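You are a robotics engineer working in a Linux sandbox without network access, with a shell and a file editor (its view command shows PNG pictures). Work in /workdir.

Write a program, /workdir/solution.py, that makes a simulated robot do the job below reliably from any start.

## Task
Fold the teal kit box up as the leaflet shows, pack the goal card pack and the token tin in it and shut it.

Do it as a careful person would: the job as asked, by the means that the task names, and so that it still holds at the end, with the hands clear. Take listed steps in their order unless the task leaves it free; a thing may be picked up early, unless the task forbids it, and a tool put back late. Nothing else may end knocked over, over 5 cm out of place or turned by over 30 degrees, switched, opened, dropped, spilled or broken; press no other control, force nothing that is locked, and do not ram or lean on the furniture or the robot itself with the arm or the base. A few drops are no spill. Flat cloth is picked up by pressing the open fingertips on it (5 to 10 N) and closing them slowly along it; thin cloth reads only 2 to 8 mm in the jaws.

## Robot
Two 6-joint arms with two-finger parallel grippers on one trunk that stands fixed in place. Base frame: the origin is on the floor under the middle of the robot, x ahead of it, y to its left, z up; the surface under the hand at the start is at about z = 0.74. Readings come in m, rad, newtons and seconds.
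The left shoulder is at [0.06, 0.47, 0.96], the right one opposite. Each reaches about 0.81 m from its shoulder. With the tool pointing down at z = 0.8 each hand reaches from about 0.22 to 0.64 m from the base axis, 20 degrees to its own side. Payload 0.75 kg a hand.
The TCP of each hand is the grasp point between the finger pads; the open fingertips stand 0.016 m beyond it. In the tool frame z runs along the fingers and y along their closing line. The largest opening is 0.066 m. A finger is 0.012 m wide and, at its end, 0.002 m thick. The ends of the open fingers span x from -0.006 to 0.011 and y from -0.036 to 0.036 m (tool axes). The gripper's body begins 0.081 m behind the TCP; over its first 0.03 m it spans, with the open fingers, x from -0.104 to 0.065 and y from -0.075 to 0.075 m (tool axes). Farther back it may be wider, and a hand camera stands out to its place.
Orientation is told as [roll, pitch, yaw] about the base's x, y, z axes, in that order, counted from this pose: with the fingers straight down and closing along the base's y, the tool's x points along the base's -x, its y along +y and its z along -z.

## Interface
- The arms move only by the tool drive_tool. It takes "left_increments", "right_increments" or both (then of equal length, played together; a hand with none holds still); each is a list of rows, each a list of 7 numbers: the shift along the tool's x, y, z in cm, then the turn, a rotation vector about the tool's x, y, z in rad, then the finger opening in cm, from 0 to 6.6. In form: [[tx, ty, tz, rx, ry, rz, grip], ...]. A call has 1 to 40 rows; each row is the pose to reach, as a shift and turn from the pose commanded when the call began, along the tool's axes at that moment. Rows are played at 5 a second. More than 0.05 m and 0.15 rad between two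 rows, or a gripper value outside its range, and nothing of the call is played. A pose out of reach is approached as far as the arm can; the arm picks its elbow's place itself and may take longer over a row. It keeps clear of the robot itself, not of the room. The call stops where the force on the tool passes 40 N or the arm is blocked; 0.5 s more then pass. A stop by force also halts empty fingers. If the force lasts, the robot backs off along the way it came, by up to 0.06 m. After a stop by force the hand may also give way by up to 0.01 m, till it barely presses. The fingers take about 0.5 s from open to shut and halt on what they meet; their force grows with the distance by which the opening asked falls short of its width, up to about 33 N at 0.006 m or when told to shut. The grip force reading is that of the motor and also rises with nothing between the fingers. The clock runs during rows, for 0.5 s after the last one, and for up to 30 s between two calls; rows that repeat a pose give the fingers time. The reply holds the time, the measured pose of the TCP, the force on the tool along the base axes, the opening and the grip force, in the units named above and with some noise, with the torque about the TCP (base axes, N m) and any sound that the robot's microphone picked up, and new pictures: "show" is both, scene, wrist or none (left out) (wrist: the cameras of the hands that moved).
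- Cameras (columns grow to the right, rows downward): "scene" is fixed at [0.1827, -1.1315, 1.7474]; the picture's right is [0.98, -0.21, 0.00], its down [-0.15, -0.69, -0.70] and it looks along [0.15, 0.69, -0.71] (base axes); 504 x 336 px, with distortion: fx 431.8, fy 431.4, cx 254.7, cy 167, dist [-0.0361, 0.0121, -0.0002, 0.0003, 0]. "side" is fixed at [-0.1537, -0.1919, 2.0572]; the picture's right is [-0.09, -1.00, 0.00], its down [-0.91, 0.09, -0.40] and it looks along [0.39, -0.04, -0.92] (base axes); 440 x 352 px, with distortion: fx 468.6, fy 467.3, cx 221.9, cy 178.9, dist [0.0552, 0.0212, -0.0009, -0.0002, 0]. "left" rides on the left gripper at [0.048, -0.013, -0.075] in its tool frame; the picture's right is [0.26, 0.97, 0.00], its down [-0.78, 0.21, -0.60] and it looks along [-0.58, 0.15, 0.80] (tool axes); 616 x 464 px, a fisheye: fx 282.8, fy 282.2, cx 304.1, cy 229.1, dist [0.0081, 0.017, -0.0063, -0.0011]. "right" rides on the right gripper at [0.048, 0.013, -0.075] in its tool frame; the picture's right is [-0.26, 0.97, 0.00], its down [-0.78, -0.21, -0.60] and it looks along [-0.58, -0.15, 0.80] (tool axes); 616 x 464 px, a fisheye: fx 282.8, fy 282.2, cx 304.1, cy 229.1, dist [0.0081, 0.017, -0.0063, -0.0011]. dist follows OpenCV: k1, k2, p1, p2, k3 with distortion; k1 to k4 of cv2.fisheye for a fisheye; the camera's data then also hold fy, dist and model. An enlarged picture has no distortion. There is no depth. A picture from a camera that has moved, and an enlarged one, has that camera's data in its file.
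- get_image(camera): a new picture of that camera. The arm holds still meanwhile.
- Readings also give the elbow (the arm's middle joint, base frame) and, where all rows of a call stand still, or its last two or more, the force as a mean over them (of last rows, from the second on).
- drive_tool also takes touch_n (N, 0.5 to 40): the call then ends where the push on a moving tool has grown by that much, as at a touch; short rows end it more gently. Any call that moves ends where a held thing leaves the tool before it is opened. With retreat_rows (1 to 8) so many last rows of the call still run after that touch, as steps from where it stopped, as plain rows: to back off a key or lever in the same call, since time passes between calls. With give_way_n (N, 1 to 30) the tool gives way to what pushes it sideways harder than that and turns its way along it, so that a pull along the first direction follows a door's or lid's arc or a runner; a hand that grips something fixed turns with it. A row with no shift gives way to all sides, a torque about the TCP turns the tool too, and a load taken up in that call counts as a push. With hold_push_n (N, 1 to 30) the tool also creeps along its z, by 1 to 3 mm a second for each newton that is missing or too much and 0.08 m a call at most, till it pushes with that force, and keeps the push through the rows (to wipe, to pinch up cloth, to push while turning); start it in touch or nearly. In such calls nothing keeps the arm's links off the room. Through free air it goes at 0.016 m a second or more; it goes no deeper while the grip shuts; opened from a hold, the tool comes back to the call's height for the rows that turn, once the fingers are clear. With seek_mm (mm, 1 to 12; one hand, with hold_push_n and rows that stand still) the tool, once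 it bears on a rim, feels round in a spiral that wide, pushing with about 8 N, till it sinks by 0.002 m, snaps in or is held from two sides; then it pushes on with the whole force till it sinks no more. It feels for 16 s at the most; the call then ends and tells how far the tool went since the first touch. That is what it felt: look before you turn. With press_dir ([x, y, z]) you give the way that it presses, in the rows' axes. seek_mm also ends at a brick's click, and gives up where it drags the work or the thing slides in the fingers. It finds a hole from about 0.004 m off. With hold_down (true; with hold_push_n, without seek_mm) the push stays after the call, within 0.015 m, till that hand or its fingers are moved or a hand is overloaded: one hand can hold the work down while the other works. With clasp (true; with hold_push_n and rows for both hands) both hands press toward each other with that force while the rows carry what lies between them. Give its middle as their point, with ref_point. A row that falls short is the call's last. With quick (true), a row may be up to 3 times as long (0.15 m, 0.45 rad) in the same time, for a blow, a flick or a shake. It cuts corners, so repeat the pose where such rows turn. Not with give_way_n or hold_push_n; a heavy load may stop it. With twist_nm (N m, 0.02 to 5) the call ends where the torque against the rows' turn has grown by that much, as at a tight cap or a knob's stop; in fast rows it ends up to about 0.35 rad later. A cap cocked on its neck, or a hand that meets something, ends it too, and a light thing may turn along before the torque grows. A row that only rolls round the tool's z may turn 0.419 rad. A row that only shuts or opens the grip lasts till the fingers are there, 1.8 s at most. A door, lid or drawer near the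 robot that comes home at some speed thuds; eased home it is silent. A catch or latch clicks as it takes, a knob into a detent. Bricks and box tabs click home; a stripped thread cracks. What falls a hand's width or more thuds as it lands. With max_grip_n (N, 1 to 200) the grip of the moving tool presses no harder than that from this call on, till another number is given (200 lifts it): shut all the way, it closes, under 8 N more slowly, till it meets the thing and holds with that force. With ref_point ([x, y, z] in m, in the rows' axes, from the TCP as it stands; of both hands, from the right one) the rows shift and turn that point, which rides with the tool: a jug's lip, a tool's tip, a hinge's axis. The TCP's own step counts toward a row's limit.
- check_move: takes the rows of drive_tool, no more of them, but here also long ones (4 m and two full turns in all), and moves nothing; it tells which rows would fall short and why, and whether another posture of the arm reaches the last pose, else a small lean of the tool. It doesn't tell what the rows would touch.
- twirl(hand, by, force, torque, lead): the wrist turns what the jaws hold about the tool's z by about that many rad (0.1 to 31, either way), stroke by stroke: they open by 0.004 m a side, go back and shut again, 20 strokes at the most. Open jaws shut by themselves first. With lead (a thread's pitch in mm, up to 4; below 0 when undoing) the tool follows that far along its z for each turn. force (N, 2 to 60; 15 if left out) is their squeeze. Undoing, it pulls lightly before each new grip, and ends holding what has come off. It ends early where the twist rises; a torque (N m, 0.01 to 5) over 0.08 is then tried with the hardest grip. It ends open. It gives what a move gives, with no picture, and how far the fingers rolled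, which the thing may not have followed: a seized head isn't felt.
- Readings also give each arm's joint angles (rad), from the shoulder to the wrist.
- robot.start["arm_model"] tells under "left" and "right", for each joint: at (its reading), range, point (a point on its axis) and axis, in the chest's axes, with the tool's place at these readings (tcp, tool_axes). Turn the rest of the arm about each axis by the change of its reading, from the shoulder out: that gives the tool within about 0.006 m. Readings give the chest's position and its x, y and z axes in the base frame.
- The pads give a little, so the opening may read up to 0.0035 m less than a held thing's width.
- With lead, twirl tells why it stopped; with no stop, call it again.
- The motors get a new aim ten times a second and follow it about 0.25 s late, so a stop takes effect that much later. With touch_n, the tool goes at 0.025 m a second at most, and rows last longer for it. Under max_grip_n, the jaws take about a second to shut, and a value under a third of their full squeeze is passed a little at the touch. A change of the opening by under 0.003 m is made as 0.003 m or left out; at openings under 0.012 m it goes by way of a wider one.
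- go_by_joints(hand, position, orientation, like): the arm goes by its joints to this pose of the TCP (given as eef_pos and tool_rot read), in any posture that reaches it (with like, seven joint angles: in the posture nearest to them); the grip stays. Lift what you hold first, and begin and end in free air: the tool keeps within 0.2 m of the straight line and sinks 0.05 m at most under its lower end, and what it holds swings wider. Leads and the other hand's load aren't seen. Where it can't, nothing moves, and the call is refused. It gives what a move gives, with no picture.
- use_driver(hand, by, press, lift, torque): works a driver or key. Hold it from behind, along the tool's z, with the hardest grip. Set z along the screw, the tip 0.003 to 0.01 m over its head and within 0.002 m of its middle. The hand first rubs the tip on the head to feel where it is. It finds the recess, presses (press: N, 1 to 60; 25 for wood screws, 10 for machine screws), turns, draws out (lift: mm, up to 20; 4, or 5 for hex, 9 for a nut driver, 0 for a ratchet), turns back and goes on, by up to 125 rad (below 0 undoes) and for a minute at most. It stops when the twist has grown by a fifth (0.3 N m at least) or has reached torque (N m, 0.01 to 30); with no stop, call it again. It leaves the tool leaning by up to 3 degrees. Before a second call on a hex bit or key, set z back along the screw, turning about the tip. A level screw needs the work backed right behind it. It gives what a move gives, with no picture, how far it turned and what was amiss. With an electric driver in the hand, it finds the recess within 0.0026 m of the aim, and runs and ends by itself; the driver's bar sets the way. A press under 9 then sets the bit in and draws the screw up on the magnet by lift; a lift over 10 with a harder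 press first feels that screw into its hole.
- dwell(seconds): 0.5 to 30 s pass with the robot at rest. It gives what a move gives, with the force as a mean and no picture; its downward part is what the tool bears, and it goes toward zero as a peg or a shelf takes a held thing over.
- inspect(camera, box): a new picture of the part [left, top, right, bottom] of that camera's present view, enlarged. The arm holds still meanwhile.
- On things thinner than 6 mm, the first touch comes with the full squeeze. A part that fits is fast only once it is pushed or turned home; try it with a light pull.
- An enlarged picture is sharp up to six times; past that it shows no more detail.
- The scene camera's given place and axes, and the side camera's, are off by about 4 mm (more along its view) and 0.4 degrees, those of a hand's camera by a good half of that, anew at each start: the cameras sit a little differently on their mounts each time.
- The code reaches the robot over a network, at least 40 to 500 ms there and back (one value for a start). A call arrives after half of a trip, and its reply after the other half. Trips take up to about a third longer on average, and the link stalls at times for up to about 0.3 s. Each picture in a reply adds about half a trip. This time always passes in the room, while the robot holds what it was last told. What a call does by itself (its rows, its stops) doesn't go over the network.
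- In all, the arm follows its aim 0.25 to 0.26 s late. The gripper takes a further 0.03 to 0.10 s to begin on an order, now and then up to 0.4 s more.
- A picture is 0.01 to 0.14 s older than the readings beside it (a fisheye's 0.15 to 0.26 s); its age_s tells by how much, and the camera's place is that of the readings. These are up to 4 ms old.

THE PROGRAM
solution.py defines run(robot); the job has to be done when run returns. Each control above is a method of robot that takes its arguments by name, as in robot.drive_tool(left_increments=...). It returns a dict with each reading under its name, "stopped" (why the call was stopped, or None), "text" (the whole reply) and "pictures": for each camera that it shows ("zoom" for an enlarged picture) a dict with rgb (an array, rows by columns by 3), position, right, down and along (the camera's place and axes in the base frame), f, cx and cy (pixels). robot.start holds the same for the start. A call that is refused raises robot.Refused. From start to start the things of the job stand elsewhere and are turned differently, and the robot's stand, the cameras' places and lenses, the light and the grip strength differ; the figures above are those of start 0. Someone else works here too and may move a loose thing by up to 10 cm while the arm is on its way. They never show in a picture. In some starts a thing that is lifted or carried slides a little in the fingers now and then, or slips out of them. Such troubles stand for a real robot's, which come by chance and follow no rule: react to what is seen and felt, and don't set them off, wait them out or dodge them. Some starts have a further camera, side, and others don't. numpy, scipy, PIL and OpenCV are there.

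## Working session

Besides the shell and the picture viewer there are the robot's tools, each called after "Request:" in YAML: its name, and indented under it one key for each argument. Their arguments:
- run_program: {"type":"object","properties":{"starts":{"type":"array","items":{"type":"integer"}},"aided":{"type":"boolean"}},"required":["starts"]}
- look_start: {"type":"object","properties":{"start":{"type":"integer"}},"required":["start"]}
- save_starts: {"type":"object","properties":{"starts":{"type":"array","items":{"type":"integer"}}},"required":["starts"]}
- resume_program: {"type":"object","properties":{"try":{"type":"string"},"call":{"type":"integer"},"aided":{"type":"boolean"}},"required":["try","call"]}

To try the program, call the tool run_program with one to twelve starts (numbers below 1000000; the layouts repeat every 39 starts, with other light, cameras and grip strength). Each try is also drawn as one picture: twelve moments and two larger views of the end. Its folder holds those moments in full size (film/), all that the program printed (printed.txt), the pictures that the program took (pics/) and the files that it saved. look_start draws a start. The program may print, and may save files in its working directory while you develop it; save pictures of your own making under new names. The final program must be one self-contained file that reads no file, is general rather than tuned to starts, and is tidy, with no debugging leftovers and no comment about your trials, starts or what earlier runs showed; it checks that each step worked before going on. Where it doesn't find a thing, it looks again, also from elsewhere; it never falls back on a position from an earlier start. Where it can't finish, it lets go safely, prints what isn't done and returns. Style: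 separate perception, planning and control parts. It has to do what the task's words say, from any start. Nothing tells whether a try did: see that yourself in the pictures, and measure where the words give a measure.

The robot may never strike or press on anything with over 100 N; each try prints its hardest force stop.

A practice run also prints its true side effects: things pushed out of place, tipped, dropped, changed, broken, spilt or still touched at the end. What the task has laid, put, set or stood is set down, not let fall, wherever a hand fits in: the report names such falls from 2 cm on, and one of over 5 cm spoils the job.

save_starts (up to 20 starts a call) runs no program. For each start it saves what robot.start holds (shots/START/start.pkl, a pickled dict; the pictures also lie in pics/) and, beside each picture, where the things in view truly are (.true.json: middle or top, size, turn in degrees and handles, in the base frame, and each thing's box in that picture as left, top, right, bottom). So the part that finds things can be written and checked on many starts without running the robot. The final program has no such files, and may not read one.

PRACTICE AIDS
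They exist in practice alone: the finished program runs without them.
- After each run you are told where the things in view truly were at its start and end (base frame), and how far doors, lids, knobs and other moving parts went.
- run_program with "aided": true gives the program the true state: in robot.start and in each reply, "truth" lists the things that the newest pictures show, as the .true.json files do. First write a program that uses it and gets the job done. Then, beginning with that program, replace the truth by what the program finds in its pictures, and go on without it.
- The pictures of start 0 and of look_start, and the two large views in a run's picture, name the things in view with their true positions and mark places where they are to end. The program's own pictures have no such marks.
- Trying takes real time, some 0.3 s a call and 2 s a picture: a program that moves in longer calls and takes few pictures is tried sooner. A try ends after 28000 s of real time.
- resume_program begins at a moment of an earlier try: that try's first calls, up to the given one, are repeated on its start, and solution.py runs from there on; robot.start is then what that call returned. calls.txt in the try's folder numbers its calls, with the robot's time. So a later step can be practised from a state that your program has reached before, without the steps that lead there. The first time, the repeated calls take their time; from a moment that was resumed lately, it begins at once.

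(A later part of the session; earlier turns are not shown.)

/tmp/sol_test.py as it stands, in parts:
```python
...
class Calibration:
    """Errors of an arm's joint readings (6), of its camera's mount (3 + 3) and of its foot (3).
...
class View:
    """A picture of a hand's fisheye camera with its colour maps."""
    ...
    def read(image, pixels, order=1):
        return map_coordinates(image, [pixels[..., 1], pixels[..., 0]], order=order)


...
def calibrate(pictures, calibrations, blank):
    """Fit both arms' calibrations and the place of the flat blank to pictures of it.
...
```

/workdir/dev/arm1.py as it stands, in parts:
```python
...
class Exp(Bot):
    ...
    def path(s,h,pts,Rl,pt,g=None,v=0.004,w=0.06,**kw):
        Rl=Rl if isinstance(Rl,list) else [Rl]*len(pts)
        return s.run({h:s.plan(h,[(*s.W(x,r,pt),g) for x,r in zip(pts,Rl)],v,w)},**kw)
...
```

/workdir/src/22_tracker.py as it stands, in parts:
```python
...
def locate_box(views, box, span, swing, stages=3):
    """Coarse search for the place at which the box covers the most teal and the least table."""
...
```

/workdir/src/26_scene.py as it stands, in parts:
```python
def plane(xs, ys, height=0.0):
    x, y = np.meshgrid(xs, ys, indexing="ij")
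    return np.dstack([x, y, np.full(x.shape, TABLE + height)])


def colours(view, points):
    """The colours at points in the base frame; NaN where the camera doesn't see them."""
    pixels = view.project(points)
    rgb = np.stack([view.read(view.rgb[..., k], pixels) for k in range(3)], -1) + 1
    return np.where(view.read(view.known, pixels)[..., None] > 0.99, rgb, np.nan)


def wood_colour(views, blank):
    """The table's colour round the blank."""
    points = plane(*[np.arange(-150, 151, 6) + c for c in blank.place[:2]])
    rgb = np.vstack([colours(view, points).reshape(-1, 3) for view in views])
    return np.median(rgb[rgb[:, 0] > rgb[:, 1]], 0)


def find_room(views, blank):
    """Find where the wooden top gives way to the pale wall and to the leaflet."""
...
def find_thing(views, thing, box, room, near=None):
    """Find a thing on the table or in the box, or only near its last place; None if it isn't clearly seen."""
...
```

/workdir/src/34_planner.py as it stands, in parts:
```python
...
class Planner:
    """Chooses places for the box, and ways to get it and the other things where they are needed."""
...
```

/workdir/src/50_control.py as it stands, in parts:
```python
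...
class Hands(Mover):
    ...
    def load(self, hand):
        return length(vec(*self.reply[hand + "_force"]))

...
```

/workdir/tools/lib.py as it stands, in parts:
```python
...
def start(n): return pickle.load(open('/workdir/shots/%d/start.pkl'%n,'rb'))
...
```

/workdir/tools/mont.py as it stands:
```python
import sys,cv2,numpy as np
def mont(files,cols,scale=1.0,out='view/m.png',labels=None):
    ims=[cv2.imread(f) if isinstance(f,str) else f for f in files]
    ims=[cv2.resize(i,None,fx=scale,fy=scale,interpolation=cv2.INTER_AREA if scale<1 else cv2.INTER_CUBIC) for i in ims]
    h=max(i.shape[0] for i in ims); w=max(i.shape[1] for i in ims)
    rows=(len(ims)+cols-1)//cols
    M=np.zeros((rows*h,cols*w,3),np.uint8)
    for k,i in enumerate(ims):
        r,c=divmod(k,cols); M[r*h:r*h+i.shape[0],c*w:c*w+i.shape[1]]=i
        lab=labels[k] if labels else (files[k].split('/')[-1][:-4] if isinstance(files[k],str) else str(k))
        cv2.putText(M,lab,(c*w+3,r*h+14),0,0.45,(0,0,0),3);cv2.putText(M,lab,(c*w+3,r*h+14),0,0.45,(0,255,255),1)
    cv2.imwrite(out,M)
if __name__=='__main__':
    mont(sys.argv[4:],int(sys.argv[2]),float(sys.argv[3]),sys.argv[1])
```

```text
truly, at the end (base frame, m): teal kit box middle [0.308, 0.035, 0.741], turned -1.0 degrees; goal card pack middle [0.333, 0.032, 0.752], turned 179.0 degrees; teal kit box inside top [0.308, 0.037, 0.743], turned -1.0 degrees; token tin middle [0.269, 0.039, 0.752], turned 154.0 degrees; teal kit box wall top middle [0.307, -0.033, 0.785], turned to 82.9 degrees (shut 90.0, open 0.0); teal kit box right front ear middle [0.364, -0.034, 0.763], turned to 89.5 degrees (shut 90.0, open 0.0); teal kit box front wall middle [0.307, -0.036, 0.763], turned to 89.4 degrees (shut 90.0, open 0.0); teal kit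 box inner wall middle [0.307, -0.029, 0.764], turned to 96.1 degrees (shut 90.0, open 0.0); teal kit box lid flap middle [0.307, -0.025, 0.761], turned to 84.0 degrees (shut 90.0, open 0.0); teal kit box right back ear middle [0.368, 0.103, 0.763], turned to 89.3 degrees (shut 90.0, open 0.0); teal kit box back wall middle [0.309, 0.108, 0.763], turned to 87.3 degrees (shut 90.0, open 0.0); teal kit box lid middle [0.308, 0.042, 0.781], turned to 95.5 degrees (shut 90.0, open 0.0); teal kit box left front ear middle [0.25, -0.032, 0.763], turned to 89.5 degrees (shut 90.0, open 0.0); teal kit box right side middle [0.392, 0.035, 0.763], turned to 89.7 degrees (shut 90.0, open 0.0); teal kit box right lid wing middle [0.388, 0.04, 0.765], turned to 88.2 degrees (shut 90.0, open 0.0); teal kit box left back ear middle [0.249, 0.104, 0.763], turned to 89.6 degrees (shut 90.0, open 0.0)
truly, parts that move: teal kit box wall top turns from 90 (shut) to 0 (open) degrees: -0 at the start, -0.2 to 84 on the way, 82.9 at the end; teal kit box front wall turns from 90 (shut) to 0 (open) degrees: -0 at the start, -3.2 to 92.3 on the way, 89.4 at the end; teal kit box inner wall turns from 90 (shut) to 0 (open) degrees: 0 at the start, 0 to 124 on the way, 96.1 at the end; teal kit box right front ear turns from 90 (shut) to 0 (open) degrees: -0 at the start, -21.3 to 151.5 on the way, 89.5 at the end; teal kit box right side turns from 90 (shut) to 0 (open) degrees: 0 at the start, 0 to 145 on the way, 89.7 at the end; teal kit box left front ear turns from 90 (shut) to 0 (open) degrees: -0 at the start, -15.9 to 147.1 on the way, 89.5 at the end; teal kit box lid turns from 90 (shut) to 0 (open) degrees: 0 at the start, 0 to 95.5 on the way, 95.5 at the end; teal kit box left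 side turns from 90 (shut) to 0 (open) degrees: 0 at the start, 0 to 144.3 on the way, 89.7 at the end

start 43: the program ran to its end; ended at 141 s after 44 calls; force stops 0; side effects: none; picture: runs/096_start43/film.png
truly, at the start (base frame, m): teal kit box middle [0.291, 0.011, 0.741], turned 30.0 degrees; goal card pack middle [0.482, -0.078, 0.749], turned 2.0 degrees; teal kit box inside top [0.29, 0.012, 0.743], turned 30.0 degrees; token tin middle [0.456, 0.125, 0.749], turned -113.0 degrees; teal kit box right back ear middle [0.337, 0.144, 0.741], turned to 0.0 degrees (shut 90.0, open 0.0); teal kit box right lid wing middle [0.283, 0.218, 0.741], turned to 0.0 degrees (shut 90.0, open 0.0); teal kit box right side middle [0.383, 0.063, 0.741], turned to 0.0 degrees (shut 90.0, open 0.0); teal kit box back wall middle [0.245, 0.092, 0.741], turned to -0.0 degrees (shut 90.0, open 0.0); teal kit box lid middle [0.202, 0.169, 0.741], turned to 0.0 degrees (shut 90.0, open 0.0); teal kit box right front ear middle [0.43, -0.02, 0.741], turned to -0.0 degrees (shut 90.0, open 0.0); teal kit box lid flap middle [0.16, 0.241, 0.741], turned to 0.0 degrees (shut 90.0, open 0.0); teal kit box left front ear middle [0.247, -0.124, 0.741], turned to -0.0 degrees (shut 90.0, open 0.0); teal kit box front wall middle [0.337, -0.07, 0.741], turned to -0.0 degrees (shut 90.0, open 0.0); teal kit box wall top middle [0.35, -0.092, 0.741], turned to 0.0 degrees (shut 90.0, open 0.0); teal kit box left side middle [0.199, -0.041, 0.741], turned to 0.0 degrees (shut 90.0, open 0.0); teal kit box inner wall middle [0.362, -0.113, 0.741], turned to 0.0 degrees (shut 90.0, open 0.0)
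truly, at the end (base frame, m): teal kit box middle [0.29, 0.011, 0.742], turned 29.0 degrees; goal card pack middle [0.318, -0.343, 0.749], turned -1.0 degrees; teal kit box inside top [0.289, 0.012, 0.743], turned 29.0 degrees; token tin middle [0.56, 0.058, 0.749], turned -114.0 degrees; teal kit box lid flap middle [0.16, 0.242, 0.742], turned to 0.0 degrees (shut 90.0, open 0.0); teal kit box lid middle [0.201, 0.169, 0.742], turned to 0.0 degrees (shut 90.0, open 0.0); teal kit box left front ear middle [0.244, -0.124, 0.742], turned to 0.0 degrees (shut 90.0, open 0.0); teal kit box left side middle [0.198, -0.041, 0.742], turned to 0.0 degrees (shut 90.0, open 0.0); teal kit box right lid wing middle [0.283, 0.218, 0.742], turned to 0.0 degrees (shut 90.0, open 0.0); teal kit box back wall middle [0.244, 0.092, 0.741], turned to -0.0 degrees (shut 90.0, open 0.0); teal kit box front wall middle [0.335, -0.071, 0.742], turned to -0.0 degrees (shut 90.0, open 0.0); teal kit box left back ear middle [0.153, 0.04, 0.742], turned to 0.0 degrees (shut 90.0, open 0.0); teal kit box right back ear middle [0.336, 0.143, 0.742], turned to 0.0 degrees (shut 90.0, open 0.0); teal kit box wall top middle [0.348, -0.093, 0.742], turned to 0.0 degrees (shut 90.0, open 0.0); teal kit box inner wall middle [0.36, -0.114, 0.741], turned to 0.0 degrees (shut 90.0, open 0.0); teal kit box right side middle [0.382, 0.062, 0.742], turned to 0.0 degrees (shut 90.0, open 0.0)
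truly, parts that move: teal kit box right back ear turns from 90 (shut) to 0 (open) degrees: 0 at the start, 0 to 0 on the way, 0 at the end; teal kit box right lid wing turns from 90 (shut) to 0 (open) degrees: 0 at the start, 0 to 0 on the way, 0 at the end; teal kit box right side turns from 90 (shut) to 0 (open) degrees: 0 at the start, 0 to 0 on the way, 0 at the end; teal kit box back wall turns from 90 (shut) to 0 (open) degrees: -0 at the start, -0 to -0 on the way, -0 at the end; teal kit box lid turns from 90 (shut) to 0 (open) degrees: 0 at the start, 0 to 0 on the way, 0 at the end; teal kit box right front ear turns from 90 (shut) to 0 (open) degrees: -0 at the start, -0 to 0.7 on the way, 0.7 at the end; teal kit box lid flap turns from 90 (shut) to 0 (open) degrees: 0 at the start, 0 to 0 on the way, 0 at the end; teal kit box left front ear turns from 90 (shut) to 0 (open) degrees: -0 at the start, -0 to -0 on the way, 0 at the end

start 44: the program ran to its end; ended at 1370 s after 441 calls; force stops 1, the hardest at 40 N; side effects: wheel leaflet was pushed out of place; picture: runs/096_start44/film.png
truly, at the start (base frame, m): teal kit box middle [0.251, 0.018, 0.741], turned -11.0 degrees; goal card pack middle [0.485, -0.062, 0.749], turned -56.0 degrees; teal kit box inside top [0.251, 0.02, 0.743], turned -11.0 degrees; token tin middle [0.443, 0.092, 0.749], turned -137.0 degrees; teal kit box right front ear middle [0.336, -0.096, 0.741], turned to -0.0 degrees (shut 90.0, open 0.0); teal kit box right side middle [0.354, -0.002, 0.741], turned to 0.0 degrees (shut 90.0, open 0.0); teal kit box wall top middle [0.228, -0.098, 0.741], turned to -0.0 degrees (shut 90.0, open 0.0); teal kit box inner wall middle [0.223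, -0.122, 0.741], turned to 0.0 degrees (shut 90.0, open 0.0); teal kit box front wall middle [0.233, -0.074, 0.741], turned to -0.0 degrees (shut 90.0, open 0.0); teal kit box lid middle [0.285, 0.196, 0.741], turned to -0.0 degrees (shut 90.0, open 0.0); teal kit box right lid wing middle [0.38, 0.18, 0.741], turned to 0.0 degrees (shut 90.0, open 0.0); teal kit box back wall middle [0.268, 0.109, 0.741], turned to -0.0 degrees (shut 90.0, open 0.0); teal kit box right back ear middle [0.372, 0.089, 0.741], turned to 0.0 degrees (shut 90.0, open 0.0); box leaflet middle [0.469, -0.407, 0.873], turned -89.0 degrees; teal kit box lid flap middle [0.301, 0.278, 0.741], turned to 0.0 degrees (shut 90.0, open 0.0); teal kit box left lid wing middle [0.192, 0.217, 0.741], turned to 0.0 degrees (shut 90.0, open 0.0)
truly, at the end (base frame, m): teal kit box middle [0.301, 0.019, 0.741], turned 6.0 degrees; goal card pack middle [0.328, 0.017, 0.752], turned -174.0 degrees; teal kit box inside top [0.301, 0.021, 0.743], turned 6.0 degrees; token tin middle [0.264, 0.014, 0.752], turned 110.0 degrees; teal kit box wall top middle [0.308, -0.049, 0.785], turned to 80.4 degrees (shut 90.0, open 0.0); teal kit box front wall middle [0.308, -0.053, 0.763], turned to 89.4 degrees (shut 90.0, open 0.0); teal kit box inner wall middle [0.308, -0.046, 0.764], turned to 98.5 degrees (shut 90.0, open 0.0); teal kit box right front ear middle [0.365, -0.044, 0.763], turned to 89.5 degrees (shut 90.0, open 0.0); teal kit box lid flap middle [0.307, -0.041, 0.763], turned to 85.1 degrees (shut 90.0, open 0.0); teal kit box right back ear middle [0.354, 0.093, 0.763], turned to 89.3 degrees (shut 90.0, open 0.0); teal kit box lid middle [0.301, 0.026, 0.783], turned to 94.5 degrees (shut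 90.0, open 0.0); teal kit box back wall middle [0.294, 0.091, 0.763], turned to 87.2 degrees (shut 90.0, open 0.0); teal kit box right lid wing middle [0.379, 0.031, 0.766], turned to 94.0 degrees (shut 90.0, open 0.0); teal kit box right side middle [0.385, 0.027, 0.763], turned to 89.6 degrees (shut 90.0, open 0.0); teal kit box left back ear middle [0.235, 0.081, 0.763], turned to 89.3 degrees (shut 90.0, open 0.0); teal kit box left lid wing middle [0.222, 0.016, 0.766], turned to 90.6 degrees (shut 90.0, open 0.0)
truly, parts that move: teal kit box right front ear turns from 90 (shut) to 0 (open) degrees: -0 at the start, -20.3 to 150.4 on the way, 89.5 at the end; teal kit box right side turns from 90 (shut) to 0 (open) degrees: 0 at the start, 0 to 145 on the way, 89.6 at the end; teal kit box wall top turns from 90 (shut) to 0 (open) degrees: -0 at the start, -0.2 to 80.5 on the way, 80.4 at the end; teal kit box inner wall turns from 90 (shut) to 0 (open) degrees: 0 at the start, 0 to 124 on the way, 98.5 at the end; teal kit box front wall turns from 90 (shut) to 0 (open) degrees: -0 at the start, -3.3 to 92.9 on the way, 89.4 at the end; teal kit box lid turns from 90 (shut) to 0 (open) degrees: -0 at the start, -0 to 94.5 on the way, 94.5 at the end; teal kit box right lid wing turns from 90 (shut) to 0 (open) degrees: 0 at the start, 0 to 172 on the way, 94 at the end; teal kit box back wall turns from 90 (shut) to 0 (open) degrees: -0 at the start, -2.4 to 90.7 on the way, 87.2 at the end

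start 49: the program ran to its end; ended at 1479 s after 462 calls; force stops 0; side effects: none; picture: runs/096_start49/film.png
truly, at the start (base frame, m): teal kit box middle [0.309, 0.082, 0.741], turned 16.0 degrees; goal card pack middle [0.504, -0.024, 0.749], turned -100.0 degrees; teal kit box inside top [0.308, 0.084, 0.743], turned 16.0 degrees; token tin middle [0.524, 0.087, 0.749], turned 121.0 degrees; teal kit box inner wall middle [0.349, -0.055, 0.741], turned to -0.0 degrees (shut 90.0, open 0.0); teal kit box wall top middle [0.342, -0.031, 0.741], turned to -0.0 degrees (shut 90.0, open 0.0); teal kit box front wall middle [0.335, -0.008, 0.741], turned to -0.0 degrees (shut 90.0, open 0.0); teal kit box left front ear middle [0.234, -0.039, 0.741], turned to -0.0 degrees (shut 90.0, open 0.0); teal kit box right lid wing middle [0.348, 0.285, 0.741], turned to 0.0 degrees (shut 90.0, open 0.0); teal kit box right front ear middle [0.437, 0.02, 0.741], turned to -0.0 degrees (shut 90.0, open 0.0); teal kit box right back ear middle [0.384, 0.201, 0.741], turned to 0.0 degrees (shut 90.0, open 0.0); teal kit box lid middle [0.257, 0.256, 0.741], turned to -0.0 degrees (shut 90.0, open 0.0); teal kit box left side middle [0.207, 0.052, 0.741], turned to 0.0 degrees (shut 90.0, open 0.0); teal kit box lid flap middle [0.234, 0.336, 0.741], turned to -0.0 degrees (shut 90.0, open 0.0); teal kit box back wall middle [0.282, 0.171, 0.741], turned to -0.0 degrees (shut 90.0, open 0.0); teal kit box right side middle [0.41, 0.112, 0.741], turned to 0.0 degrees (shut 90.0, open 0.0)
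truly, at the end (base frame, m): teal kit box middle [0.308, 0.022, 0.741], turned 5.0 degrees; goal card pack middle [0.336, 0.026, 0.752], turned -175.0 degrees; teal kit box inside top [0.308, 0.023, 0.743], turned 5.0 degrees; token tin middle [0.27, 0.02, 0.752], turned 38.0 degrees; teal kit box wall top middle [0.314, -0.047, 0.785], turned to 79.7 degrees (shut 90.0, open 0.0); teal kit box right front ear middle [0.371, -0.041, 0.763], turned to 89.5 degrees (shut 90.0, open 0.0); teal kit box front wall middle [0.314, -0.05, 0.763], turned to 89.4 degrees (shut 90.0, open 0.0); teal kit box inner wall middle [0.314, -0.043, 0.765], turned to 99.2 degrees (shut 90.0, open 0.0); teal kit box lid flap middle [0.313, -0.038, 0.765], turned to 85.9 degrees (shut 90.0, open 0.0); teal kit box right back ear middle [0.361, 0.095, 0.763], turned to 89.3 degrees (shut 90.0, open 0.0); teal kit box lid middle [0.307, 0.029, 0.784], turned to 93.7 degrees (shut 90.0, open 0.0); teal kit box back wall middle [0.301, 0.094, 0.763], turned to 87.1 degrees (shut 90.0, open 0.0); teal kit box left front ear middle [0.257, -0.052, 0.763], turned to 89.5 degrees (shut 90.0, open 0.0); teal kit box right lid wing middle [0.387, 0.033, 0.767], turned to 90.8 degrees (shut 90.0, open 0.0); teal kit box right side middle [0.392, 0.029, 0.763], turned to 89.6 degrees (shut 90.0, open 0.0); teal kit box left back ear middle [0.242, 0.084, 0.763], turned to 89.3 degrees (shut 90.0, open 0.0)
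truly, parts that move: teal kit box inner wall turns from 90 (shut) to 0 (open) degrees: -0 at the start, -0 to 126.7 on the way, 99.2 at the end; teal kit box wall top turns from 90 (shut) to 0 (open) degrees: -0 at the start, -0.1 to 79.8 on the way, 79.7 at the end; teal kit box front wall turns from 90 (shut) to 0 (open) degrees: -0 at the start, -2.5 to 91.4 on the way, 89.4 at the end; teal kit box left front ear turns from 90 (shut) to 0 (open) degrees: -0 at the start, -16.7 to 146.2 on the way, 89.5 at the end; teal kit box right lid wing turns from 90 (shut) to 0 (open) degrees: 0 at the start, 0 to 171.2 on the way, 90.8 at the end; teal kit box right front ear turns from 90 (shut) to 0 (open) degrees: -0 at the start, -20.9 to 149.4 on the way, 89.5 at the end; teal kit box right back ear turns from 90 (shut) to 0 (open) degrees: 0 at the start, -25.4 to 158.5 on the way, 89.3 at the end; teal kit box lid turns from 90 (shut) to 0 (open) degrees: -0 at the start, -0 to 93.7 on the way, 93.7 at the end

start 51: the program ran to its end; ended at 1063 s after 386 calls; force stops 0; side effects: none; picture: runs/096_start51/film.png
truly, at the start (base frame, m): teal kit box middle [0.435, 0.003, 0.741], turned 23.0 degrees; goal card pack middle [0.624, 0.149, 0.749], turned -155.0 degrees; teal kit box inside top [0.434, 0.005, 0.743], turned 23.0 degrees; token tin middle [0.62, -0.099, 0.749], turned -45.0 degrees; teal kit box left front ear middle [0.376, -0.126, 0.741], turned to -0.0 degrees (shut 90.0, open 0.0); teal kit box left side middle [0.338, -0.039, 0.741], turned to 0.0 degrees (shut 90.0, open 0.0); teal kit box lid middle [0.363, 0.169, 0.741], turned to -0.0 degrees (shut 90.0, open 0.0); teal kit box lid flap middle [0.33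, 0.246, 0.741], turned to 0.0 degrees (shut 90.0, open 0.0); teal kit box right lid wing middle [0.45, 0.21, 0.741], turned to 0.0 degrees (shut 90.0, open 0.0); teal kit box front wall middle [0.472, -0.083, 0.741], turned to -0.0 degrees (shut 90.0, open 0.0); teal kit box wall top middle [0.482, -0.106, 0.741], turned to -0.0 degrees (shut 90.0, open 0.0); teal kit box inner wall middle [0.491, -0.128, 0.741], turned to 0.0 degrees (shut 90.0, open 0.0); teal kit box left lid wing middle [0.274, 0.134, 0.741], turned to 0.0 degrees (shut 90.0, open 0.0); teal kit box back wall middle [0.398, 0.089, 0.741], turned to -0.0 degrees (shut 90.0, open 0.0); teal kit box left back ear middle [0.301, 0.046, 0.741], turned to 0.0 degrees (shut 90.0, open 0.0); teal kit box right back ear middle [0.495, 0.13, 0.741], turned to 0.0 degrees (shut 90.0, open 0.0)
truly, at the end (base frame, m): teal kit box middle [0.381, -0.02, 0.741], turned -1.0 degrees; goal card pack middle [0.409, -0.025, 0.752], turned 180.0 degrees; teal kit box inside top [0.381, -0.018, 0.743], turned -1.0 degrees; token tin middle [0.353, -0.024, 0.752], turned -76.0 degrees; teal kit box wall top middle [0.38, -0.088, 0.785], turned to 84.9 degrees (shut 90.0, open 0.0); teal kit box right front ear middle [0.437, -0.089, 0.763], turned to 89.5 degrees (shut 90.0, open 0.0); teal kit box front wall middle [0.38, -0.092, 0.763], turned to 89.3 degrees (shut 90.0, open 0.0); teal kit box lid flap middle [0.38, -0.08, 0.765], turned to 85.7 degrees (shut 90.0, open 0.0); teal kit box inner wall middle [0.38, -0.084, 0.764], turned to 94.1 degrees (shut 90.0, open 0.0); teal kit box lid middle [0.381, -0.013, 0.783], turned to 93.8 degrees (shut 90.0, open 0.0); teal kit box back wall middle [0.382, 0.053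, 0.763], turned to 87.1 degrees (shut 90.0, open 0.0); teal kit box right back ear middle [0.442, 0.048, 0.763], turned to 89.3 degrees (shut 90.0, open 0.0); teal kit box left front ear middle [0.323, -0.087, 0.763], turned to 89.5 degrees (shut 90.0, open 0.0); teal kit box right lid wing middle [0.461, -0.016, 0.767], turned to 90.0 degrees (shut 90.0, open 0.0); teal kit box right side middle [0.465, -0.021, 0.763], turned to 89.6 degrees (shut 90.0, open 0.0); teal kit box left back ear middle [0.322, 0.05, 0.763], turned to 89.3 degrees (shut 90.0, open 0.0)
truly, parts that move: teal kit box left front ear turns from 90 (shut) to 0 (open) degrees: -0 at the start, -15.7 to 141.2 on the way, 89.5 at the end; teal kit box left side turns from 90 (shut) to 0 (open) degrees: 0 at the start, 0 to 144.2 on the way, 89.6 at the end; teal kit box lid turns from 90 (shut) to 0 (open) degrees: -0 at the start, -0 to 93.8 on the way, 93.8 at the end; teal kit box lid flap turns from 90 (shut) to 0 (open) degrees: 0 at the start, 0 to 127.6 on the way, 85.7 at the end; teal kit box right lid wing turns from 90 (shut) to 0 (open) degrees: 0 at the start, 0 to 172 on the way, 90 at the end; teal kit box front wall turns from 90 (shut) to 0 (open) degrees: -0 at the start, -1.8 to 93.7 on the way, 89.3 at the end; teal kit box wall top turns from 90 (shut) to 0 (open) degrees: -0 at the start, -0.1 to 85 on the way, 84.9 at the end; teal kit box inner wall turns from 90 (shut) to 0 (open) degrees: 0 at the start, 0 to 124.7 on the way, 94.1 at the end

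start 52: the program did not end by itself; ended at 34 s after 11 calls; force stops 0; side effects: none; picture: runs/096_start52/film.png
truly, at the start (base frame, m): teal kit box middle [0.318, -0.037, 0.741], turned -9.0 degrees; goal card pack middle [0.572, 0.099, 0.749], turned 31.0 degrees; teal kit box inside top [0.318, -0.035, 0.743], turned -9.0 degrees; token tin middle [0.529, -0.065, 0.749], turned 79.0 degrees; teal kit box front wall middle [0.303, -0.129, 0.741], turned to -0.0 degrees (shut 90.0, open 0.0); teal kit box wall top middle [0.3, -0.154, 0.741], turned to -0.0 degrees (shut 90.0, open 0.0); teal kit box inner wall middle [0.296, -0.178, 0.741], turned to 0.0 degrees (shut 90.0, open 0.0); teal kit box right front ear middle [0.407, -0.148, 0.741], turned to -0.0 degrees (shut 90.0, open 0.0); teal kit box right side middle [0.422, -0.053, 0.741], turned to 0.0 degrees (shut 90.0, open 0.0); teal kit box left back ear middle [0.229, 0.071, 0.741], turned to 0.0 degrees (shut 90.0, open 0.0); teal kit box back wall middle [0.333, 0.055, 0.741], turned to -0.0 degrees (shut 90.0, open 0.0); teal kit box left front ear middle [0.199, -0.114, 0.741], turned to -0.0 degrees (shut 90.0, open 0.0); teal kit box left lid wing middle [0.253, 0.16, 0.741], turned to 0.0 degrees (shut 90.0, open 0.0); teal kit box lid middle [0.347, 0.142, 0.741], turned to -0.0 degrees (shut 90.0, open 0.0); teal kit box left side middle [0.214, -0.02, 0.741], turned to 0.0 degrees (shut 90.0, open 0.0); teal kit box right back ear middle [0.437, 0.038, 0.741], turned to 0.0 degrees (shut 90.0, open 0.0)
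truly, at the end (base frame, m): teal kit box middle [0.318, -0.037, 0.741], turned -9.0 degrees; goal card pack middle [0.572, 0.099, 0.749], turned 31.0 degrees; teal kit box inside top [0.318, -0.035, 0.743], turned -9.0 degrees; token tin middle [0.529, -0.065, 0.749], turned 79.0 degrees; teal kit box wall top middle [0.3, -0.154, 0.741], turned to -0.0 degrees (shut 90.0, open 0.0); teal kit box front wall middle [0.303, -0.129, 0.741], turned to -0.0 degrees (shut 90.0, open 0.0); teal kit box inner wall middle [0.296, -0.178, 0.741], turned to 0.0 degrees (shut 90.0, open 0.0); teal kit box lid middle [0.347, 0.142, 0.741], turned to -0.0 degrees (shut 90.0, open 0.0); teal kit box back wall middle [0.333, 0.055, 0.741], turned to -0.0 degrees (shut 90.0, open 0.0); teal kit box left lid wing middle [0.253, 0.16, 0.741], turned to 0.0 degrees (shut 90.0, open 0.0); teal kit box right front ear middle [0.407, -0.148, 0.741], turned to -0.0 degrees (shut 90.0, open 0.0); teal kit box left back ear middle [0.229, 0.071, 0.741], turned to 0.0 degrees (shut 90.0, open 0.0); teal kit box lid flap middle [0.36, 0.225, 0.741], turned to 0.0 degrees (shut 90.0, open 0.0); teal kit box left front ear middle [0.199, -0.114, 0.741], turned to -0.0 degrees (shut 90.0, open 0.0); teal kit box right lid wing middle [0.442, 0.13, 0.741], turned to 0.0 degrees (shut 90.0, open 0.0); teal kit box right side middle [0.422, -0.053, 0.741], turned to 0.0 degrees (shut 90.0, open 0.0)
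truly, parts that move: teal kit box front wall turns from 90 (shut) to 0 (open) degrees: -0 at the start, -0 to -0 on the way, -0 at the end; teal kit box wall top turns from 90 (shut) to 0 (open) degrees: -0 at the start, -0 to -0 on the way, -0 at the end; teal kit box inner wall turns from 90 (shut) to 0 (open) degrees: 0 at the start, 0 to 0 on the way, 0 at the end; teal kit box right front ear turns from 90 (shut) to 0 (open) degrees: -0 at the start, -0 to -0 on the way, -0 at the end; teal kit box right side turns from 90 (shut) to 0 (open) degrees: 0 at the start, 0 to 0 on the way, 0 at the end; teal kit box left back ear turns from 90 (shut) to 0 (open) degrees: 0 at the start, 0 to 0 on the way, 0 at the end; teal kit box back wall turns from 90 (shut) to 0 (open) degrees: -0 at the start, -0 to -0 on the way, -0 at the end; teal kit box left front ear turns from 90 (shut) to 0 (open) degrees: -0 at the start, -0 to -0 on the way, -0 at the end

start 54: the program ran to its end; ended at 1256 s after 430 calls; force stops 1, the hardest at 40 N; side effects: none; picture: runs/096_start54/film.png
truly, at the start (base frame, m): teal kit box middle [0.303, -0.032, 0.741], turned 12.0 degrees; goal card pack middle [0.526, -0.07, 0.749], turned 84.0 degrees; teal kit box inside top [0.303, -0.03, 0.743], turned 12.0 degrees; token tin middle [0.477, 0.193, 0.749], turned 107.0 degrees; teal kit box front wall middle [0.322, -0.123, 0.741], turned to -0.0 degrees (shut 90.0, open 0.0); teal kit box wall top middle [0.327, -0.148, 0.741], turned to -0.0 degrees (shut 90.0, open 0.0); teal kit box inner wall middle [0.332, -0.172, 0.741], turned to 0.0 degrees (shut 90.0, open 0.0); teal kit box right lid wing middle [0.36, 0.168, 0.741], turned to 0.0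 degrees (shut 90.0, open 0.0); teal kit box right front ear middle [0.426, -0.104, 0.741], turned to -0.0 degrees (shut 90.0, open 0.0); teal kit box left front ear middle [0.219, -0.146, 0.741], turned to -0.0 degrees (shut 90.0, open 0.0); teal kit box right side middle [0.407, -0.011, 0.741], turned to 0.0 degrees (shut 90.0, open 0.0); teal kit box lid middle [0.267, 0.146, 0.741], turned to 0.0 degrees (shut 90.0, open 0.0); teal kit box left side middle [0.2, -0.053, 0.741], turned to 0.0 degrees (shut 90.0, open 0.0); teal kit box lid flap middle [0.25, 0.228, 0.741], turned to 0.0 degrees (shut 90.0, open 0.0); teal kit box right back ear middle [0.388, 0.08, 0.741], turned to 0.0 degrees (shut 90.0, open 0.0); teal kit box back wall middle [0.285, 0.06, 0.741], turned to -0.0 degrees (shut 90.0, open 0.0)
truly, at the end (base frame, m): teal kit box middle [0.3, 0.038, 0.741], turned -2.0 degrees; goal card pack middle [0.323, 0.034, 0.752], turned -1.0 degrees; teal kit box inside top [0.3, 0.04, 0.743], turned -2.0 degrees; token tin middle [0.26, 0.041, 0.752], turned -20.0 degrees; teal kit box wall top middle [0.298, -0.031, 0.785], turned to 81.5 degrees (shut 90.0, open 0.0); teal kit box front wall middle [0.298, -0.034, 0.763], turned to 89.4 degrees (shut 90.0, open 0.0); teal kit box inner wall middle [0.298, -0.027, 0.764], turned to 97.4 degrees (shut 90.0, open 0.0); teal kit box lid flap middle [0.298, -0.022, 0.762], turned to 84.4 degrees (shut 90.0, open 0.0); teal kit box back wall middle [0.302, 0.11, 0.763], turned to 87.2 degrees (shut 90.0, open 0.0); teal kit box right back ear middle [0.362, 0.105, 0.763], turned to 89.3 degrees (shut 90.0, open 0.0); teal kit box lid middle [0.3, 0.045, 0.782], turned to 95.2 degrees (shut 90.0, open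 0.0); teal kit box left front ear middle [0.241, -0.029, 0.763], turned to 89.5 degrees (shut 90.0, open 0.0); teal kit box right lid wing middle [0.379, 0.041, 0.765], turned to 92.4 degrees (shut 90.0, open 0.0); teal kit box right side middle [0.384, 0.035, 0.763], turned to 89.7 degrees (shut 90.0, open 0.0); teal kit box left back ear middle [0.242, 0.108, 0.763], turned to 89.3 degrees (shut 90.0, open 0.0); teal kit box left lid wing middle [0.221, 0.045, 0.765], turned to 90.2 degrees (shut 90.0, open 0.0)
truly, parts that move: teal kit box front wall turns from 90 (shut) to 0 (open) degrees: -0 at the start, -3.6 to 93.9 on the way, 89.4 at the end; teal kit box wall top turns from 90 (shut) to 0 (open) degrees: -0 at the start, -0.2 to 82.9 on the way, 81.5 at the end; teal kit box inner wall turns from 90 (shut) to 0 (open) degrees: 0 at the start, 0 to 126 on the way, 97.4 at the end; teal kit box right lid wing turns from 90 (shut) to 0 (open) degrees: 0 at the start, 0 to 172 on the way, 92.4 at the end; teal kit box right front ear turns from 90 (shut) to 0 (open) degrees: -0 at the start, -18.1 to 145.6 on the way, 89.5 at the end; teal kit box left front ear turns from 90 (shut) to 0 (open) degrees: -0 at the start, -15.5 to 150.2 on the way, 89.5 at the end; teal kit box right side turns from 90 (shut) to 0 (open) degrees: 0 at the start, 0 to 142.7 on the way, 89.7 at the end; teal kit box lid turns from 90 (shut) to 0 (open) degrees: 0 at the start, 0 to 95.2 on the way, 95.2 at the end
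```

```bash
cd /workdir; for s in 43 52; do echo "== $s"; cat runs/096_start$s/out.txt | cut -c1-400; tail -5 runs/096_start$s/printed.txt; ls runs/096_start$s; done; echo == 44; python3 tools/brief.py 096_start44 1500 | sed -E 's/[NF][bf]e=-?[0-9]+\/-[0-9]+ ?//g; s/hover [0-9]+>[0-9]+ d[0-9]+ //g'; head -12 runs/096_start44/out.txt | cut -c1-250
```

```text
== 43
32 room 596 282 390 -196 box 293 13 30 (291 11 30 z0 t0) (484 -75 1) (459 128 0)
0 crease the lid
  token tin left grip p50 (459 128 270)>(560 60 270) m-8
  70 see (293 13 30) moved (0 0 0) true(291 11 30 z0 t0) s92
   now (561 60 0) own (256 -92 0) true (560 58 -114) z0
  goal card pack right grip p0 (485 -75 1)>(320 -340 0) m10
Trying again: the goal card pack may have moved
   ! 83.9 right hand out of reach, approached as far as the arm can: row 8 (row 8: the arm is stretched; short by 0.009 m and 0.0 rad)
  91 see (293 13 30) moved (0 0 0) true(291 11 30 z0 t0) s92
   now (485 -75 1) own (123 -172 0) true (482 -78 2) z0
  goal card pack right grip p0 (485 -75 1)>(320 -340 0) m1
  125 see (292 13 29) moved (-1 0 0) true(290 11 29 z1 t0) s93
EXC Trouble("the goal card pack isn't found") [('work', 252), ('g', 59), ('fold', 209), ('prepare', 201), ('make_room', 184), ('shift_thing', 83), ('shift_thing', 170), ('find_things', 105)]
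t 140 wall 180 cpu 22 calls 44
calls.txt
film
film.png
hov.pkl
looks.pkl
marks.pkl
out.txt
pics
printed.txt
solution.py
trace.txt
== 52
calls.txt
film
film.png
out.txt
pics
printed.txt
solution.py
trace.txt
== 44
096_start44: room 594 284 380 -370 #0 [trg6 263 -257] [grg3 118 -346] > lid29 #1 > d(13 4 6) > !the box isn't held down! d(-21 11 -8) Fs66 Fs84 #2 > Ns78 #3 > Fs75 Fbe87 #4 > > Ns69 Nbe87 #5 > Fs75 Ffe81 #6 > Nfe49 Ns69 Nfe81 #7 > iw54 #8 > Fs85 > ~cc fw89 wt86/80 iw93/98 #9 > Nw91 #10 > !(left hand): 40 N! d(-49 20 -35) Fw72 > Fw94 #11 flap58 #12 > bw42/38 lid26/31 #13 > [grg18 28 -4] [trg15 s77 -37 0] #14 bw87 lid94 DONE t1370
36 room 594 284 380 -370 box 251 22 -11 (251 18 -11 z0 t0) (486 -57 -56) (444 96 0)
0 crease the lid
  token tin right grip p40 (444 96 300)>(460 -280 270) m6
  82 see (252 21 -11) moved (0 0 0) true(251 18 -11 z0 t0) s90
   now (463 -280 0) own (263 -257 0) true (460 -284 -166) z0
  goal card pack right grip p14 (486 -56 -56)>(300 -340 -120) m3
  116 see (252 22 -11) moved (0 0 0) true(251 18 -11 z0 t0) s89
   now (304 -340 59) own (118 -346 0) true (300 -346 -121) z0
  slide to (362 52 6)
  144 see (364 54 4) moved (2 2 -2) true(363 50 4 z1 t0) s97
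  act m25 more 0
  175 see (364 55 4) moved (0 0 0) true(363 50 4 z1 t0) lid=29/29 s97
```

```bash
cd /workdir && cat runs/096_start52/calls.txt | cut -c1-200; ls -la runs/096_start52 runs/096_start52/pics | head -60; cat tools/lib.py
```

```text
1 0.8 s go_by_joints
2 1.7 s go_by_joints
3 4.2 s drive_tool
4 9.0 s drive_tool
5 12.3 s drive_tool
6 16.0 s drive_tool
7 19.3 s drive_tool
8 22.8 s drive_tool
9 25.9 s drive_tool
10 30.8 s drive_tool
11 33.9 s drive_tool
runs/096_start52:
total 1120
drwxr-xr-x   4 agent agent    4096 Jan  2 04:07 .
drwxr-xr-x 155 agent agent    4096 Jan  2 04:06 ..
-rw-r--r--   1 agent agent     222 Jan  1  1970 calls.txt
drwxr-xr-x   2 agent agent    4096 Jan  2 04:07 film
-rw-r--r--   1 agent agent 1114580 Jan  1  1970 film.png
-rw-r--r--   1 agent agent       0 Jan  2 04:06 out.txt
drwxr-xr-x   2 agent agent    4096 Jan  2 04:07 pics
-rw-r--r--   1 agent agent       0 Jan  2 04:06 printed.txt
-rw-r--r--   1 agent agent      74 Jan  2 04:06 solution.py
-rw-r--r--   1 agent agent     992 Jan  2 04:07 trace.txt

runs/096_start52/pics:
total 7696
drwxr-xr-x 2 agent agent   4096 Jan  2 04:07 .
drwxr-xr-x 4 agent agent   4096 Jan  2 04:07 ..
-rw-r--r-- 1 agent agent    271 Jan  1  1970 000_left.json
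-rw-r--r-- 1 agent agent 350427 Jan  1  1970 000_left.png
-rw-r--r-- 1 agent agent    275 Jan  1  1970 000_right.json
-rw-r--r-- 1 agent agent 370333 Jan  1  1970 000_right.png
-rw-r--r-- 1 agent agent    277 Jan  1  1970 000_scene.json
-rw-r--r-- 1 agent agent 218599 Jan  1  1970 000_scene.png
-rw-r--r-- 1 agent agent    275 Jan  1  1970 000_side.json
-rw-r--r-- 1 agent agent 266410 Jan  1  1970 000_side.png
-rw-r--r-- 1 agent agent    275 Jan  1  1970 003_left.json
-rw-r--r-- 1 agent agent 353952 Jan  1  1970 003_left.png
-rw-r--r-- 1 agent agent    276 Jan  1  1970 003_right.json
-rw-r--r-- 1 agent agent 363791 Jan  1  1970 003_right.png
-rw-r--r-- 1 agent agent    273 Jan  1  1970 004_left.json
-rw-r--r-- 1 agent agent 362828 Jan  1  1970 004_left.png
-rw-r--r-- 1 agent agent    274 Jan  1  1970 004_right.json
-rw-r--r-- 1 agent agent 374398 Jan  1  1970 004_right.png
-rw-r--r-- 1 agent agent    274 Jan  1  1970 006_left.json
-rw-r--r-- 1 agent agent 347972 Jan  1  1970 006_left.png
-rw-r--r-- 1 agent agent    274 Jan  1  1970 006_right.json
-rw-r--r-- 1 agent agent 372831 Jan  1  1970 006_right.png
-rw-r--r-- 1 agent agent    272 Jan  1  1970 007_left.json
-rw-r--r-- 1 agent agent 358078 Jan  1  1970 007_left.png
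-rw-r--r-- 1 agent agent    274 Jan  1  1970 007_right.json
-rw-r--r-- 1 agent agent 365817 Jan  1  1970 007_right.png
-rw-r--r-- 1 agent agent    274 Jan  1  1970 009_left.json
-rw-r--r-- 1 agent agent 355490 Jan  1  1970 009_left.png
-rw-r--r-- 1 agent agent    276 Jan  1  1970 009_right.json
-rw-r--r-- 1 agent agent 377559 Jan  1  1970 009_right.png
-rw-r--r-- 1 agent agent    275 Jan  1  1970 010_left.json
-rw-r--r-- 1 agent agent 367146 Jan  1  1970 010_left.png
-rw-r--r-- 1 agent agent    275 Jan  1  1970 010_right.json
-rw-r--r-- 1 agent agent 373953 Jan  1  1970 010_right.png
-rw-r--r-- 1 agent agent    278 Jan  1  1970 012_left.json
-rw-r--r-- 1 agent agent 356621 Jan  1  1970 012_left.png
-rw-r--r-- 1 agent agent    277 Jan  1  1970 012_right.json
-rw-r--r-- 1 agent agent 378059 Jan  1  1970 012_right.png
-rw-r--r-- 1 agent agent    275 Jan  1  1970 013_left.json
-rw-r--r-- 1 agent agent 334245 Jan  1  1970 013_left.png
-rw-r--r-- 1 agent agent    276 Jan  1  1970 013_right.json
-rw-r--r-- 1 agent agent 358300 Jan  1  1970 013_right.png
-rw-r--r-- 1 agent agent    270 Jan  1  1970 015_left.json
-rw-r--r-- 1 agent agent 352536 Jan  1  1970 015_left.png
-rw-r--r-- 1 agent agent    275 Jan  1  1970 015_right.json
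import glob,sys,pickle,json,os,time
for _f in sorted(glob.glob('/workdir/src/[0-8]*.py')): exec(compile(open(_f).read(),_f,'exec'))
np.set_printoptions(precision=1,suppress=True,linewidth=190)
sys.path.insert(0,'/workdir/tools')
from mont import mont
def start(n): return pickle.load(open('/workdir/shots/%d/start.pkl'%n,'rb'))
def truth0(n):
    T={}
    for f in glob.glob('/workdir/shots/%d/pics/*.true.json'%n):
        for t in json.load(open(f))['things']: T[t['name']]=t
    return T
def overlay(view,box,reach=2,base=None):
    im=np.clip(view.rgb[...,::-1],0,255).astype(np.uint8).copy() if base is None else base
    im[view.known<.5]=im[view.known<.5]//2+np.array([40,0,40],np.uint8)
    _,_,px,n=visible_edges(view,box); o,f=find_edges(view,px,n,reach)
    for p,a,b in zip(px,o,f): cv2.circle(im,tuple(np.round(p*8).astype(int).tolist()),8,(0,255,0) if b and abs(a)<1 else (0,255,255) if b else (0,0,255),-1,cv2.LINE_AA,3)
    return im
LAY=[(640,225),(650,245),(645,225),(670,280),(600,280),(590,285),(705,210),(700,180),(595,290),(595,345),(600,280),(690,220),(730,270),(650,210),(645,340),(650,275),(595,335),(700,220),(700,140),(645,335)]
def room0(n): f,e=LAY[n]; return Room(f,e,f-215,e-480)
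def place_of(t): return vec(*np.array(t['centre'][:2])*1000,t['yaw'])
def things0(n): T=truth0(n); return [t.moved(place_of(T[t.name])) for t in(PACK,TIN)]
def looks(run):
    L,C=pickle.load(open((glob.glob('/workdir/runs/%s/looks.pkl'%run) or glob.glob('/workdir/runs/%s*/looks.pkl'%run))[0],'rb')); cal={}
    for h in C: cal[h]=Calibration.__new__(Calibration); vars(cal[h]).update(C[h])
    for l in L: l['views']=lambda l=l:[View(p,cal[h]) for h,p in l['pics']]; l['truebox']=Box(l['guess']).folded({h:a for h,a in l['true'].items() if a is not None}).moved(place_of(l['T']['teal kit box']))
    return L
def crop(view,box,im,pad=12,size=420):
    px=view.project(box.outline()); lo=np.clip(px.min(0)-pad,0,None).astype(int); hi=(px.max(0)+pad).astype(int); c=im[lo[1]:hi[1],lo[0]:hi[0]]; k=size/max(c.shape[:2]); c=cv2.resize(c,None,fx=k,fy=k,interpolation=cv2.INTER_CUBIC)
    o=np.zeros((size,size,3),np.uint8); o[:c.shape[0],:c.shape[1]]=c[:size,:size]; return o
```

```bash
cd /workdir && ls runs/096_start52/pics | grep png | tr '\n' ' '; cat runs/096_start52/pics/003_left.json; echo; free -m; cat /sys/fs/cgroup/memory.max /sys/fs/cgroup/memory.events /sys/fs/cgroup/memory.peak 2>/dev/null; dmesg 2>/dev/null | tail -5; ls tools; cat tools/things.py | head -40; cat runs/096_start52/trace.txt
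```

```text
000_left.png 000_right.png 000_scene.png 000_side.png 003_left.png 003_right.png 004_left.png 004_right.png 006_left.png 006_right.png 007_left.png 007_right.png 009_left.png 009_right.png 010_left.png 010_right.png 012_left.png 012_right.png 013_left.png 013_right.png 015_left.png 015_right.png {"position": [0.2944, 0.1367, 1.0454], "right": [-0.2505, 0.9681, -0.0034], "down": [0.7758, 0.2028, 0.5976], "along": [0.5792, 0.1472, -0.8018], "f": 282.8, "cx": 304.1, "cy": 229.1, "fy": 282.2, "dist": [0.0081, 0.017, -0.0063, -0.0011], "model": "fisheye", "age_s": 0.259}
               total        used        free      shared  buff/cache   available
Mem:            3984         377        3027          13         825        3606
Swap:              0           0           0
__pycache__
an4.py
an4b.py
bind.py
brief.py
brief.sh
build.py
clear.py
corner.py
debug.py
dry.py
fake.py
flow.py
holder.py
last.sh
lay.py
lib.py
loads.py
lock.sh
maps.py
marks.py
mont.py
par.sh
probe.py
resets.py
seg.py
stub.py
sub.py
things.py
top.py
track.py
wing_holder.py
"""find_thing on logged looks and on hover pictures"""
exec(open('/workdir/tools/lib.py').read())
import glob,json
from PIL import Image
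I=lambda a:' '.join('%d'%round(x) for x in a)
_new=thing_colour
def old(view, thing):
    red, green, blue = np.moveaxis((view.rgb + 1) / view.wood, -1, 0)
    if thing.round:
        like = np.minimum((0.86 - blue / green) / 0.16, (green / red - 0.9) / 0.08)
        like = np.minimum(like, (1.6 - green / red) / 0.15)
    else:
        like = (0.9 - green / red) / 0.16
    like = np.clip(np.minimum(like, (view.rgb[..., 0] - 35) / 20), 0, 1).astype(np.float32)
    return cv2.morphologyEx(like, cv2.MORPH_CLOSE, np.ones((7, 7), np.uint8))
for run in sys.argv[1:]:
    LOG,cal=pickle.load(open('/workdir/runs/%s/looks.pkl'%run,'rb')); n=int(run.split('start')[1]); st=start(n)
    C={h:Calibration(h,st) for h in HANDS}
    for h in HANDS: vars(C[h]).update(cal[h])
    room=room0(n); res={'old':[], 'new':[]}
    for e in LOG[::3]:
        if 'teal kit box' not in e['T']: continue
        V=[View(p,C[h]) for h,p in e['pics']]; box=Box(e['guess']).moved(place_of(e['T']['teal kit box']))
        if box.shut(): continue
        for th in (TIN,):
            if th.name not in e['T']: continue
            tp=place_of(e['T'][th.name])
            for k,f in(('old',old),('new',_new)):
                thing_colour=f; r=find_thing(V,th.moved(tp,0),box,room); res[k].append('-' if r is None else '%d'%length(r.place[:2]-tp[:2]))
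    print(run); [print('  ',k,' '.join(v)) for k,v in res.items()]
3 4.2 attempt l(340 150 215)e(0 -1 -1)f(0 0 0)w65 F(0 -2 3)g0 r(340 -110 215)e(0 0 0)f(0 0 0)w65 F(1 -1 2)g0
4 9.0 attempt l(300 124 130)e(-1 -2 1)f(0 0 0)w65 F(1 0 3)g0 r(300 -156 130)e(0 -1 -1)f(0 0 0)w65 F(2 0 2)g0
5 12.3 attempt l(290 114 110)e(2 -3 3)f(0 0 0)w65 F(-1 3 2)g0 r(290 -146 110)e(1 2 1)f(0 0 0)w65 F(-2 -4 2)g0
6 16.0 attempt l(300 134 140)e(0 -1 0)f(0 0 0)w65 F(-6 6 -1)g0 r(300 -166 140)e(-1 0 0)f(0 0 0)w65 F(-5 -5 0)g0
7 19.3 attempt l(320 154 130)e(1 0 1)f(0 0 0)w65 F(6 -7 -2)g0 r(320 -186 130)e(0 0 2)f(0 0 0)w65 F(5 6 -2)g0
8 22.8 attempt l(310 134 140)e(-1 -1 2)f(0 0 0)w65 F(6 -4 -3)g0 r(310 -166 140)e(0 1 1)f(0 0 0)w65 F(7 3 -3)g0
9 25.9 attempt l(310 134 170)e(1 0 0)f(0 0 0)w65 F(-5 4 -1)g0 r(310 -166 170)e(0 0 0)f(0 0 0)w65 F(-5 -4 -1)g0
10 30.8 attempt l(270 114 110)e(1 0 -1)f(0 0 0)w65 F(0 0 2)g0 r(270 -146 110)e(0 1 0)f(0 0 0)w65 F(0 0 3)g0
11 33.9 attempt l(310 114 215)e(0 -1 0)f(0 0 0)w65 F(-6 7 -3)g0 r(310 -146 215)e(0 1 0)f(0 0 0)w65 F(-4 -5 -2)g0
```

```bash
cd /workdir && cat > tools/replay.py <<'EOF'
"""helpers: a run's pictures from its pics folder"""
exec(open('/workdir/tools/lib.py').read())
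from PIL import Image
import resource
I=lambda a:' '.join('%d'%round(x) for x in a)
def pic(f):
    d=json.load(open(f[:-4]+'.json')); d['rgb']=np.array(Image.open(f).convert('RGB')); return d
def run_pics(run,n=999):
    fs=sorted(glob.glob('/workdir/runs/%s/pics/*_left.png'%run)+glob.glob('/workdir/runs/%s/pics/*_right.png'%run))
    fs=[f for f in fs if not os.path.basename(f).startswith('000')][:n]
    return [(f[:-4].split('_')[-1],pic(f)) for f in fs]
def cals(): return {h:Calibration(h,start(0)) for h in HANDS}
def surveyed(run):
    P=run_pics(run,18); C=cals(); V=lambda P:[View(p,C[h]) for h,p in P]
    box=locate_box(V(P[:2]),Box((340,0,0)),240,90); box,agree=calibrate(P,C,box)
    for h,c in C.items(): c.wood=wood_colour(V([q for q in P if q[0]==h]),box)
    return P,C,box,agree
def mem(): return resource.getrusage(resource.RUSAGE_SELF).ru_maxrss//1024
EOF
cat > /tmp/t.py <<'EOF'
exec(open('/workdir/tools/replay.py').read())
t=time.time()
P,C,box,agree=surveyed('096_start52'); print(I(box.place),agree,mem(),time.time()-t)
V=[View(p,C[h]) for h,p in P]; print(mem())
room=find_room(V,box); print(room,mem(),time.time()-t)
pl=Planner(room); print(mem(),time.time()-t)
for th in (PACK,TIN): print(find_thing(V,th,box,room).place,mem())
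EOF
python3 /tmp/t.py
```

```text
313 -37 -9 1.0 454 4.751292705535889
454
Room(far=np.float64(641.5), end=np.float64(227.5), leaflet_foot=np.float64(428.5), leaflet_edge=np.float64(-249.5)) 454 5.361259460449219
779 9.457581520080566
[566.   97.4  30. ] 779
[525. -67.   0.] 779
```

```bash
cd /workdir && cat > /tmp/t.py <<'EOF'
exec(open('/workdir/tools/replay.py').read())
ims=[]
for run in ('096_start44','096_start43','096_start52'):
    P,C,box,agree=surveyed(run); V=[View(p,C[h]) for h,p in P]
    xs, ys = np.arange(220, 820, 3.0), np.arange(-500, 460, 3.0)
    votes=0; tot=[]
    for view in V:
        rgb = colours(view, plane(xs, ys)) / view.wood
        teal = rgb[..., 1] > 1.6 * rgb[..., 0]
        votes = votes + np.where(np.isnan(rgb[..., 0]) | teal, 0, np.where(rgb[..., 2] > 1.25 * rgb[..., 0], -1, 1)); tot.append(rgb)
    med=np.nan_to_num(np.nanmedian(tot,0))
    a=np.clip(med*(150,120,90),0,255).astype(np.uint8)[::-1,::-1,::-1]; b=np.repeat((128+100*np.sign(votes)).astype(np.uint8)[::-1,::-1,None],3,2)
    r=cv2.resize(P[-1][1]['rgb'][...,::-1],(532,400))
    ims.append(np.hstack([np.vstack([a,b]),r])); print(run,find_room(V,box),[c.wood for c in C.values()])
cv2.imwrite('/workdir/view/room.png',np.vstack(ims))
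EOF
python3 /tmp/t.py 2>&1 | grep -v Warn
```

```text
096_start44 Room(far=np.float64(593.5), end=np.float64(284.5), leaflet_foot=np.float64(380.5), leaflet_edge=np.float64(-369.5)) [array([147.1, 124.1,  95.5], dtype=float32), array([139.4, 117.1,  90.5], dtype=float32)]
096_start43 Room(far=np.float64(596.5), end=np.float64(281.5), leaflet_foot=np.float64(389.5), leaflet_edge=np.float64(-198.5)) [array([156.8, 142.3, 115.2], dtype=float32), array([164.3, 136. , 103.9], dtype=float32)]
096_start52 Room(far=np.float64(641.5), end=np.float64(227.5), leaflet_foot=np.float64(428.5), leaflet_edge=np.float64(-249.5)) [array([173.2, 152.5, 119.9], dtype=float32), array([178.9, 148.6, 109.9], dtype=float32)]
```

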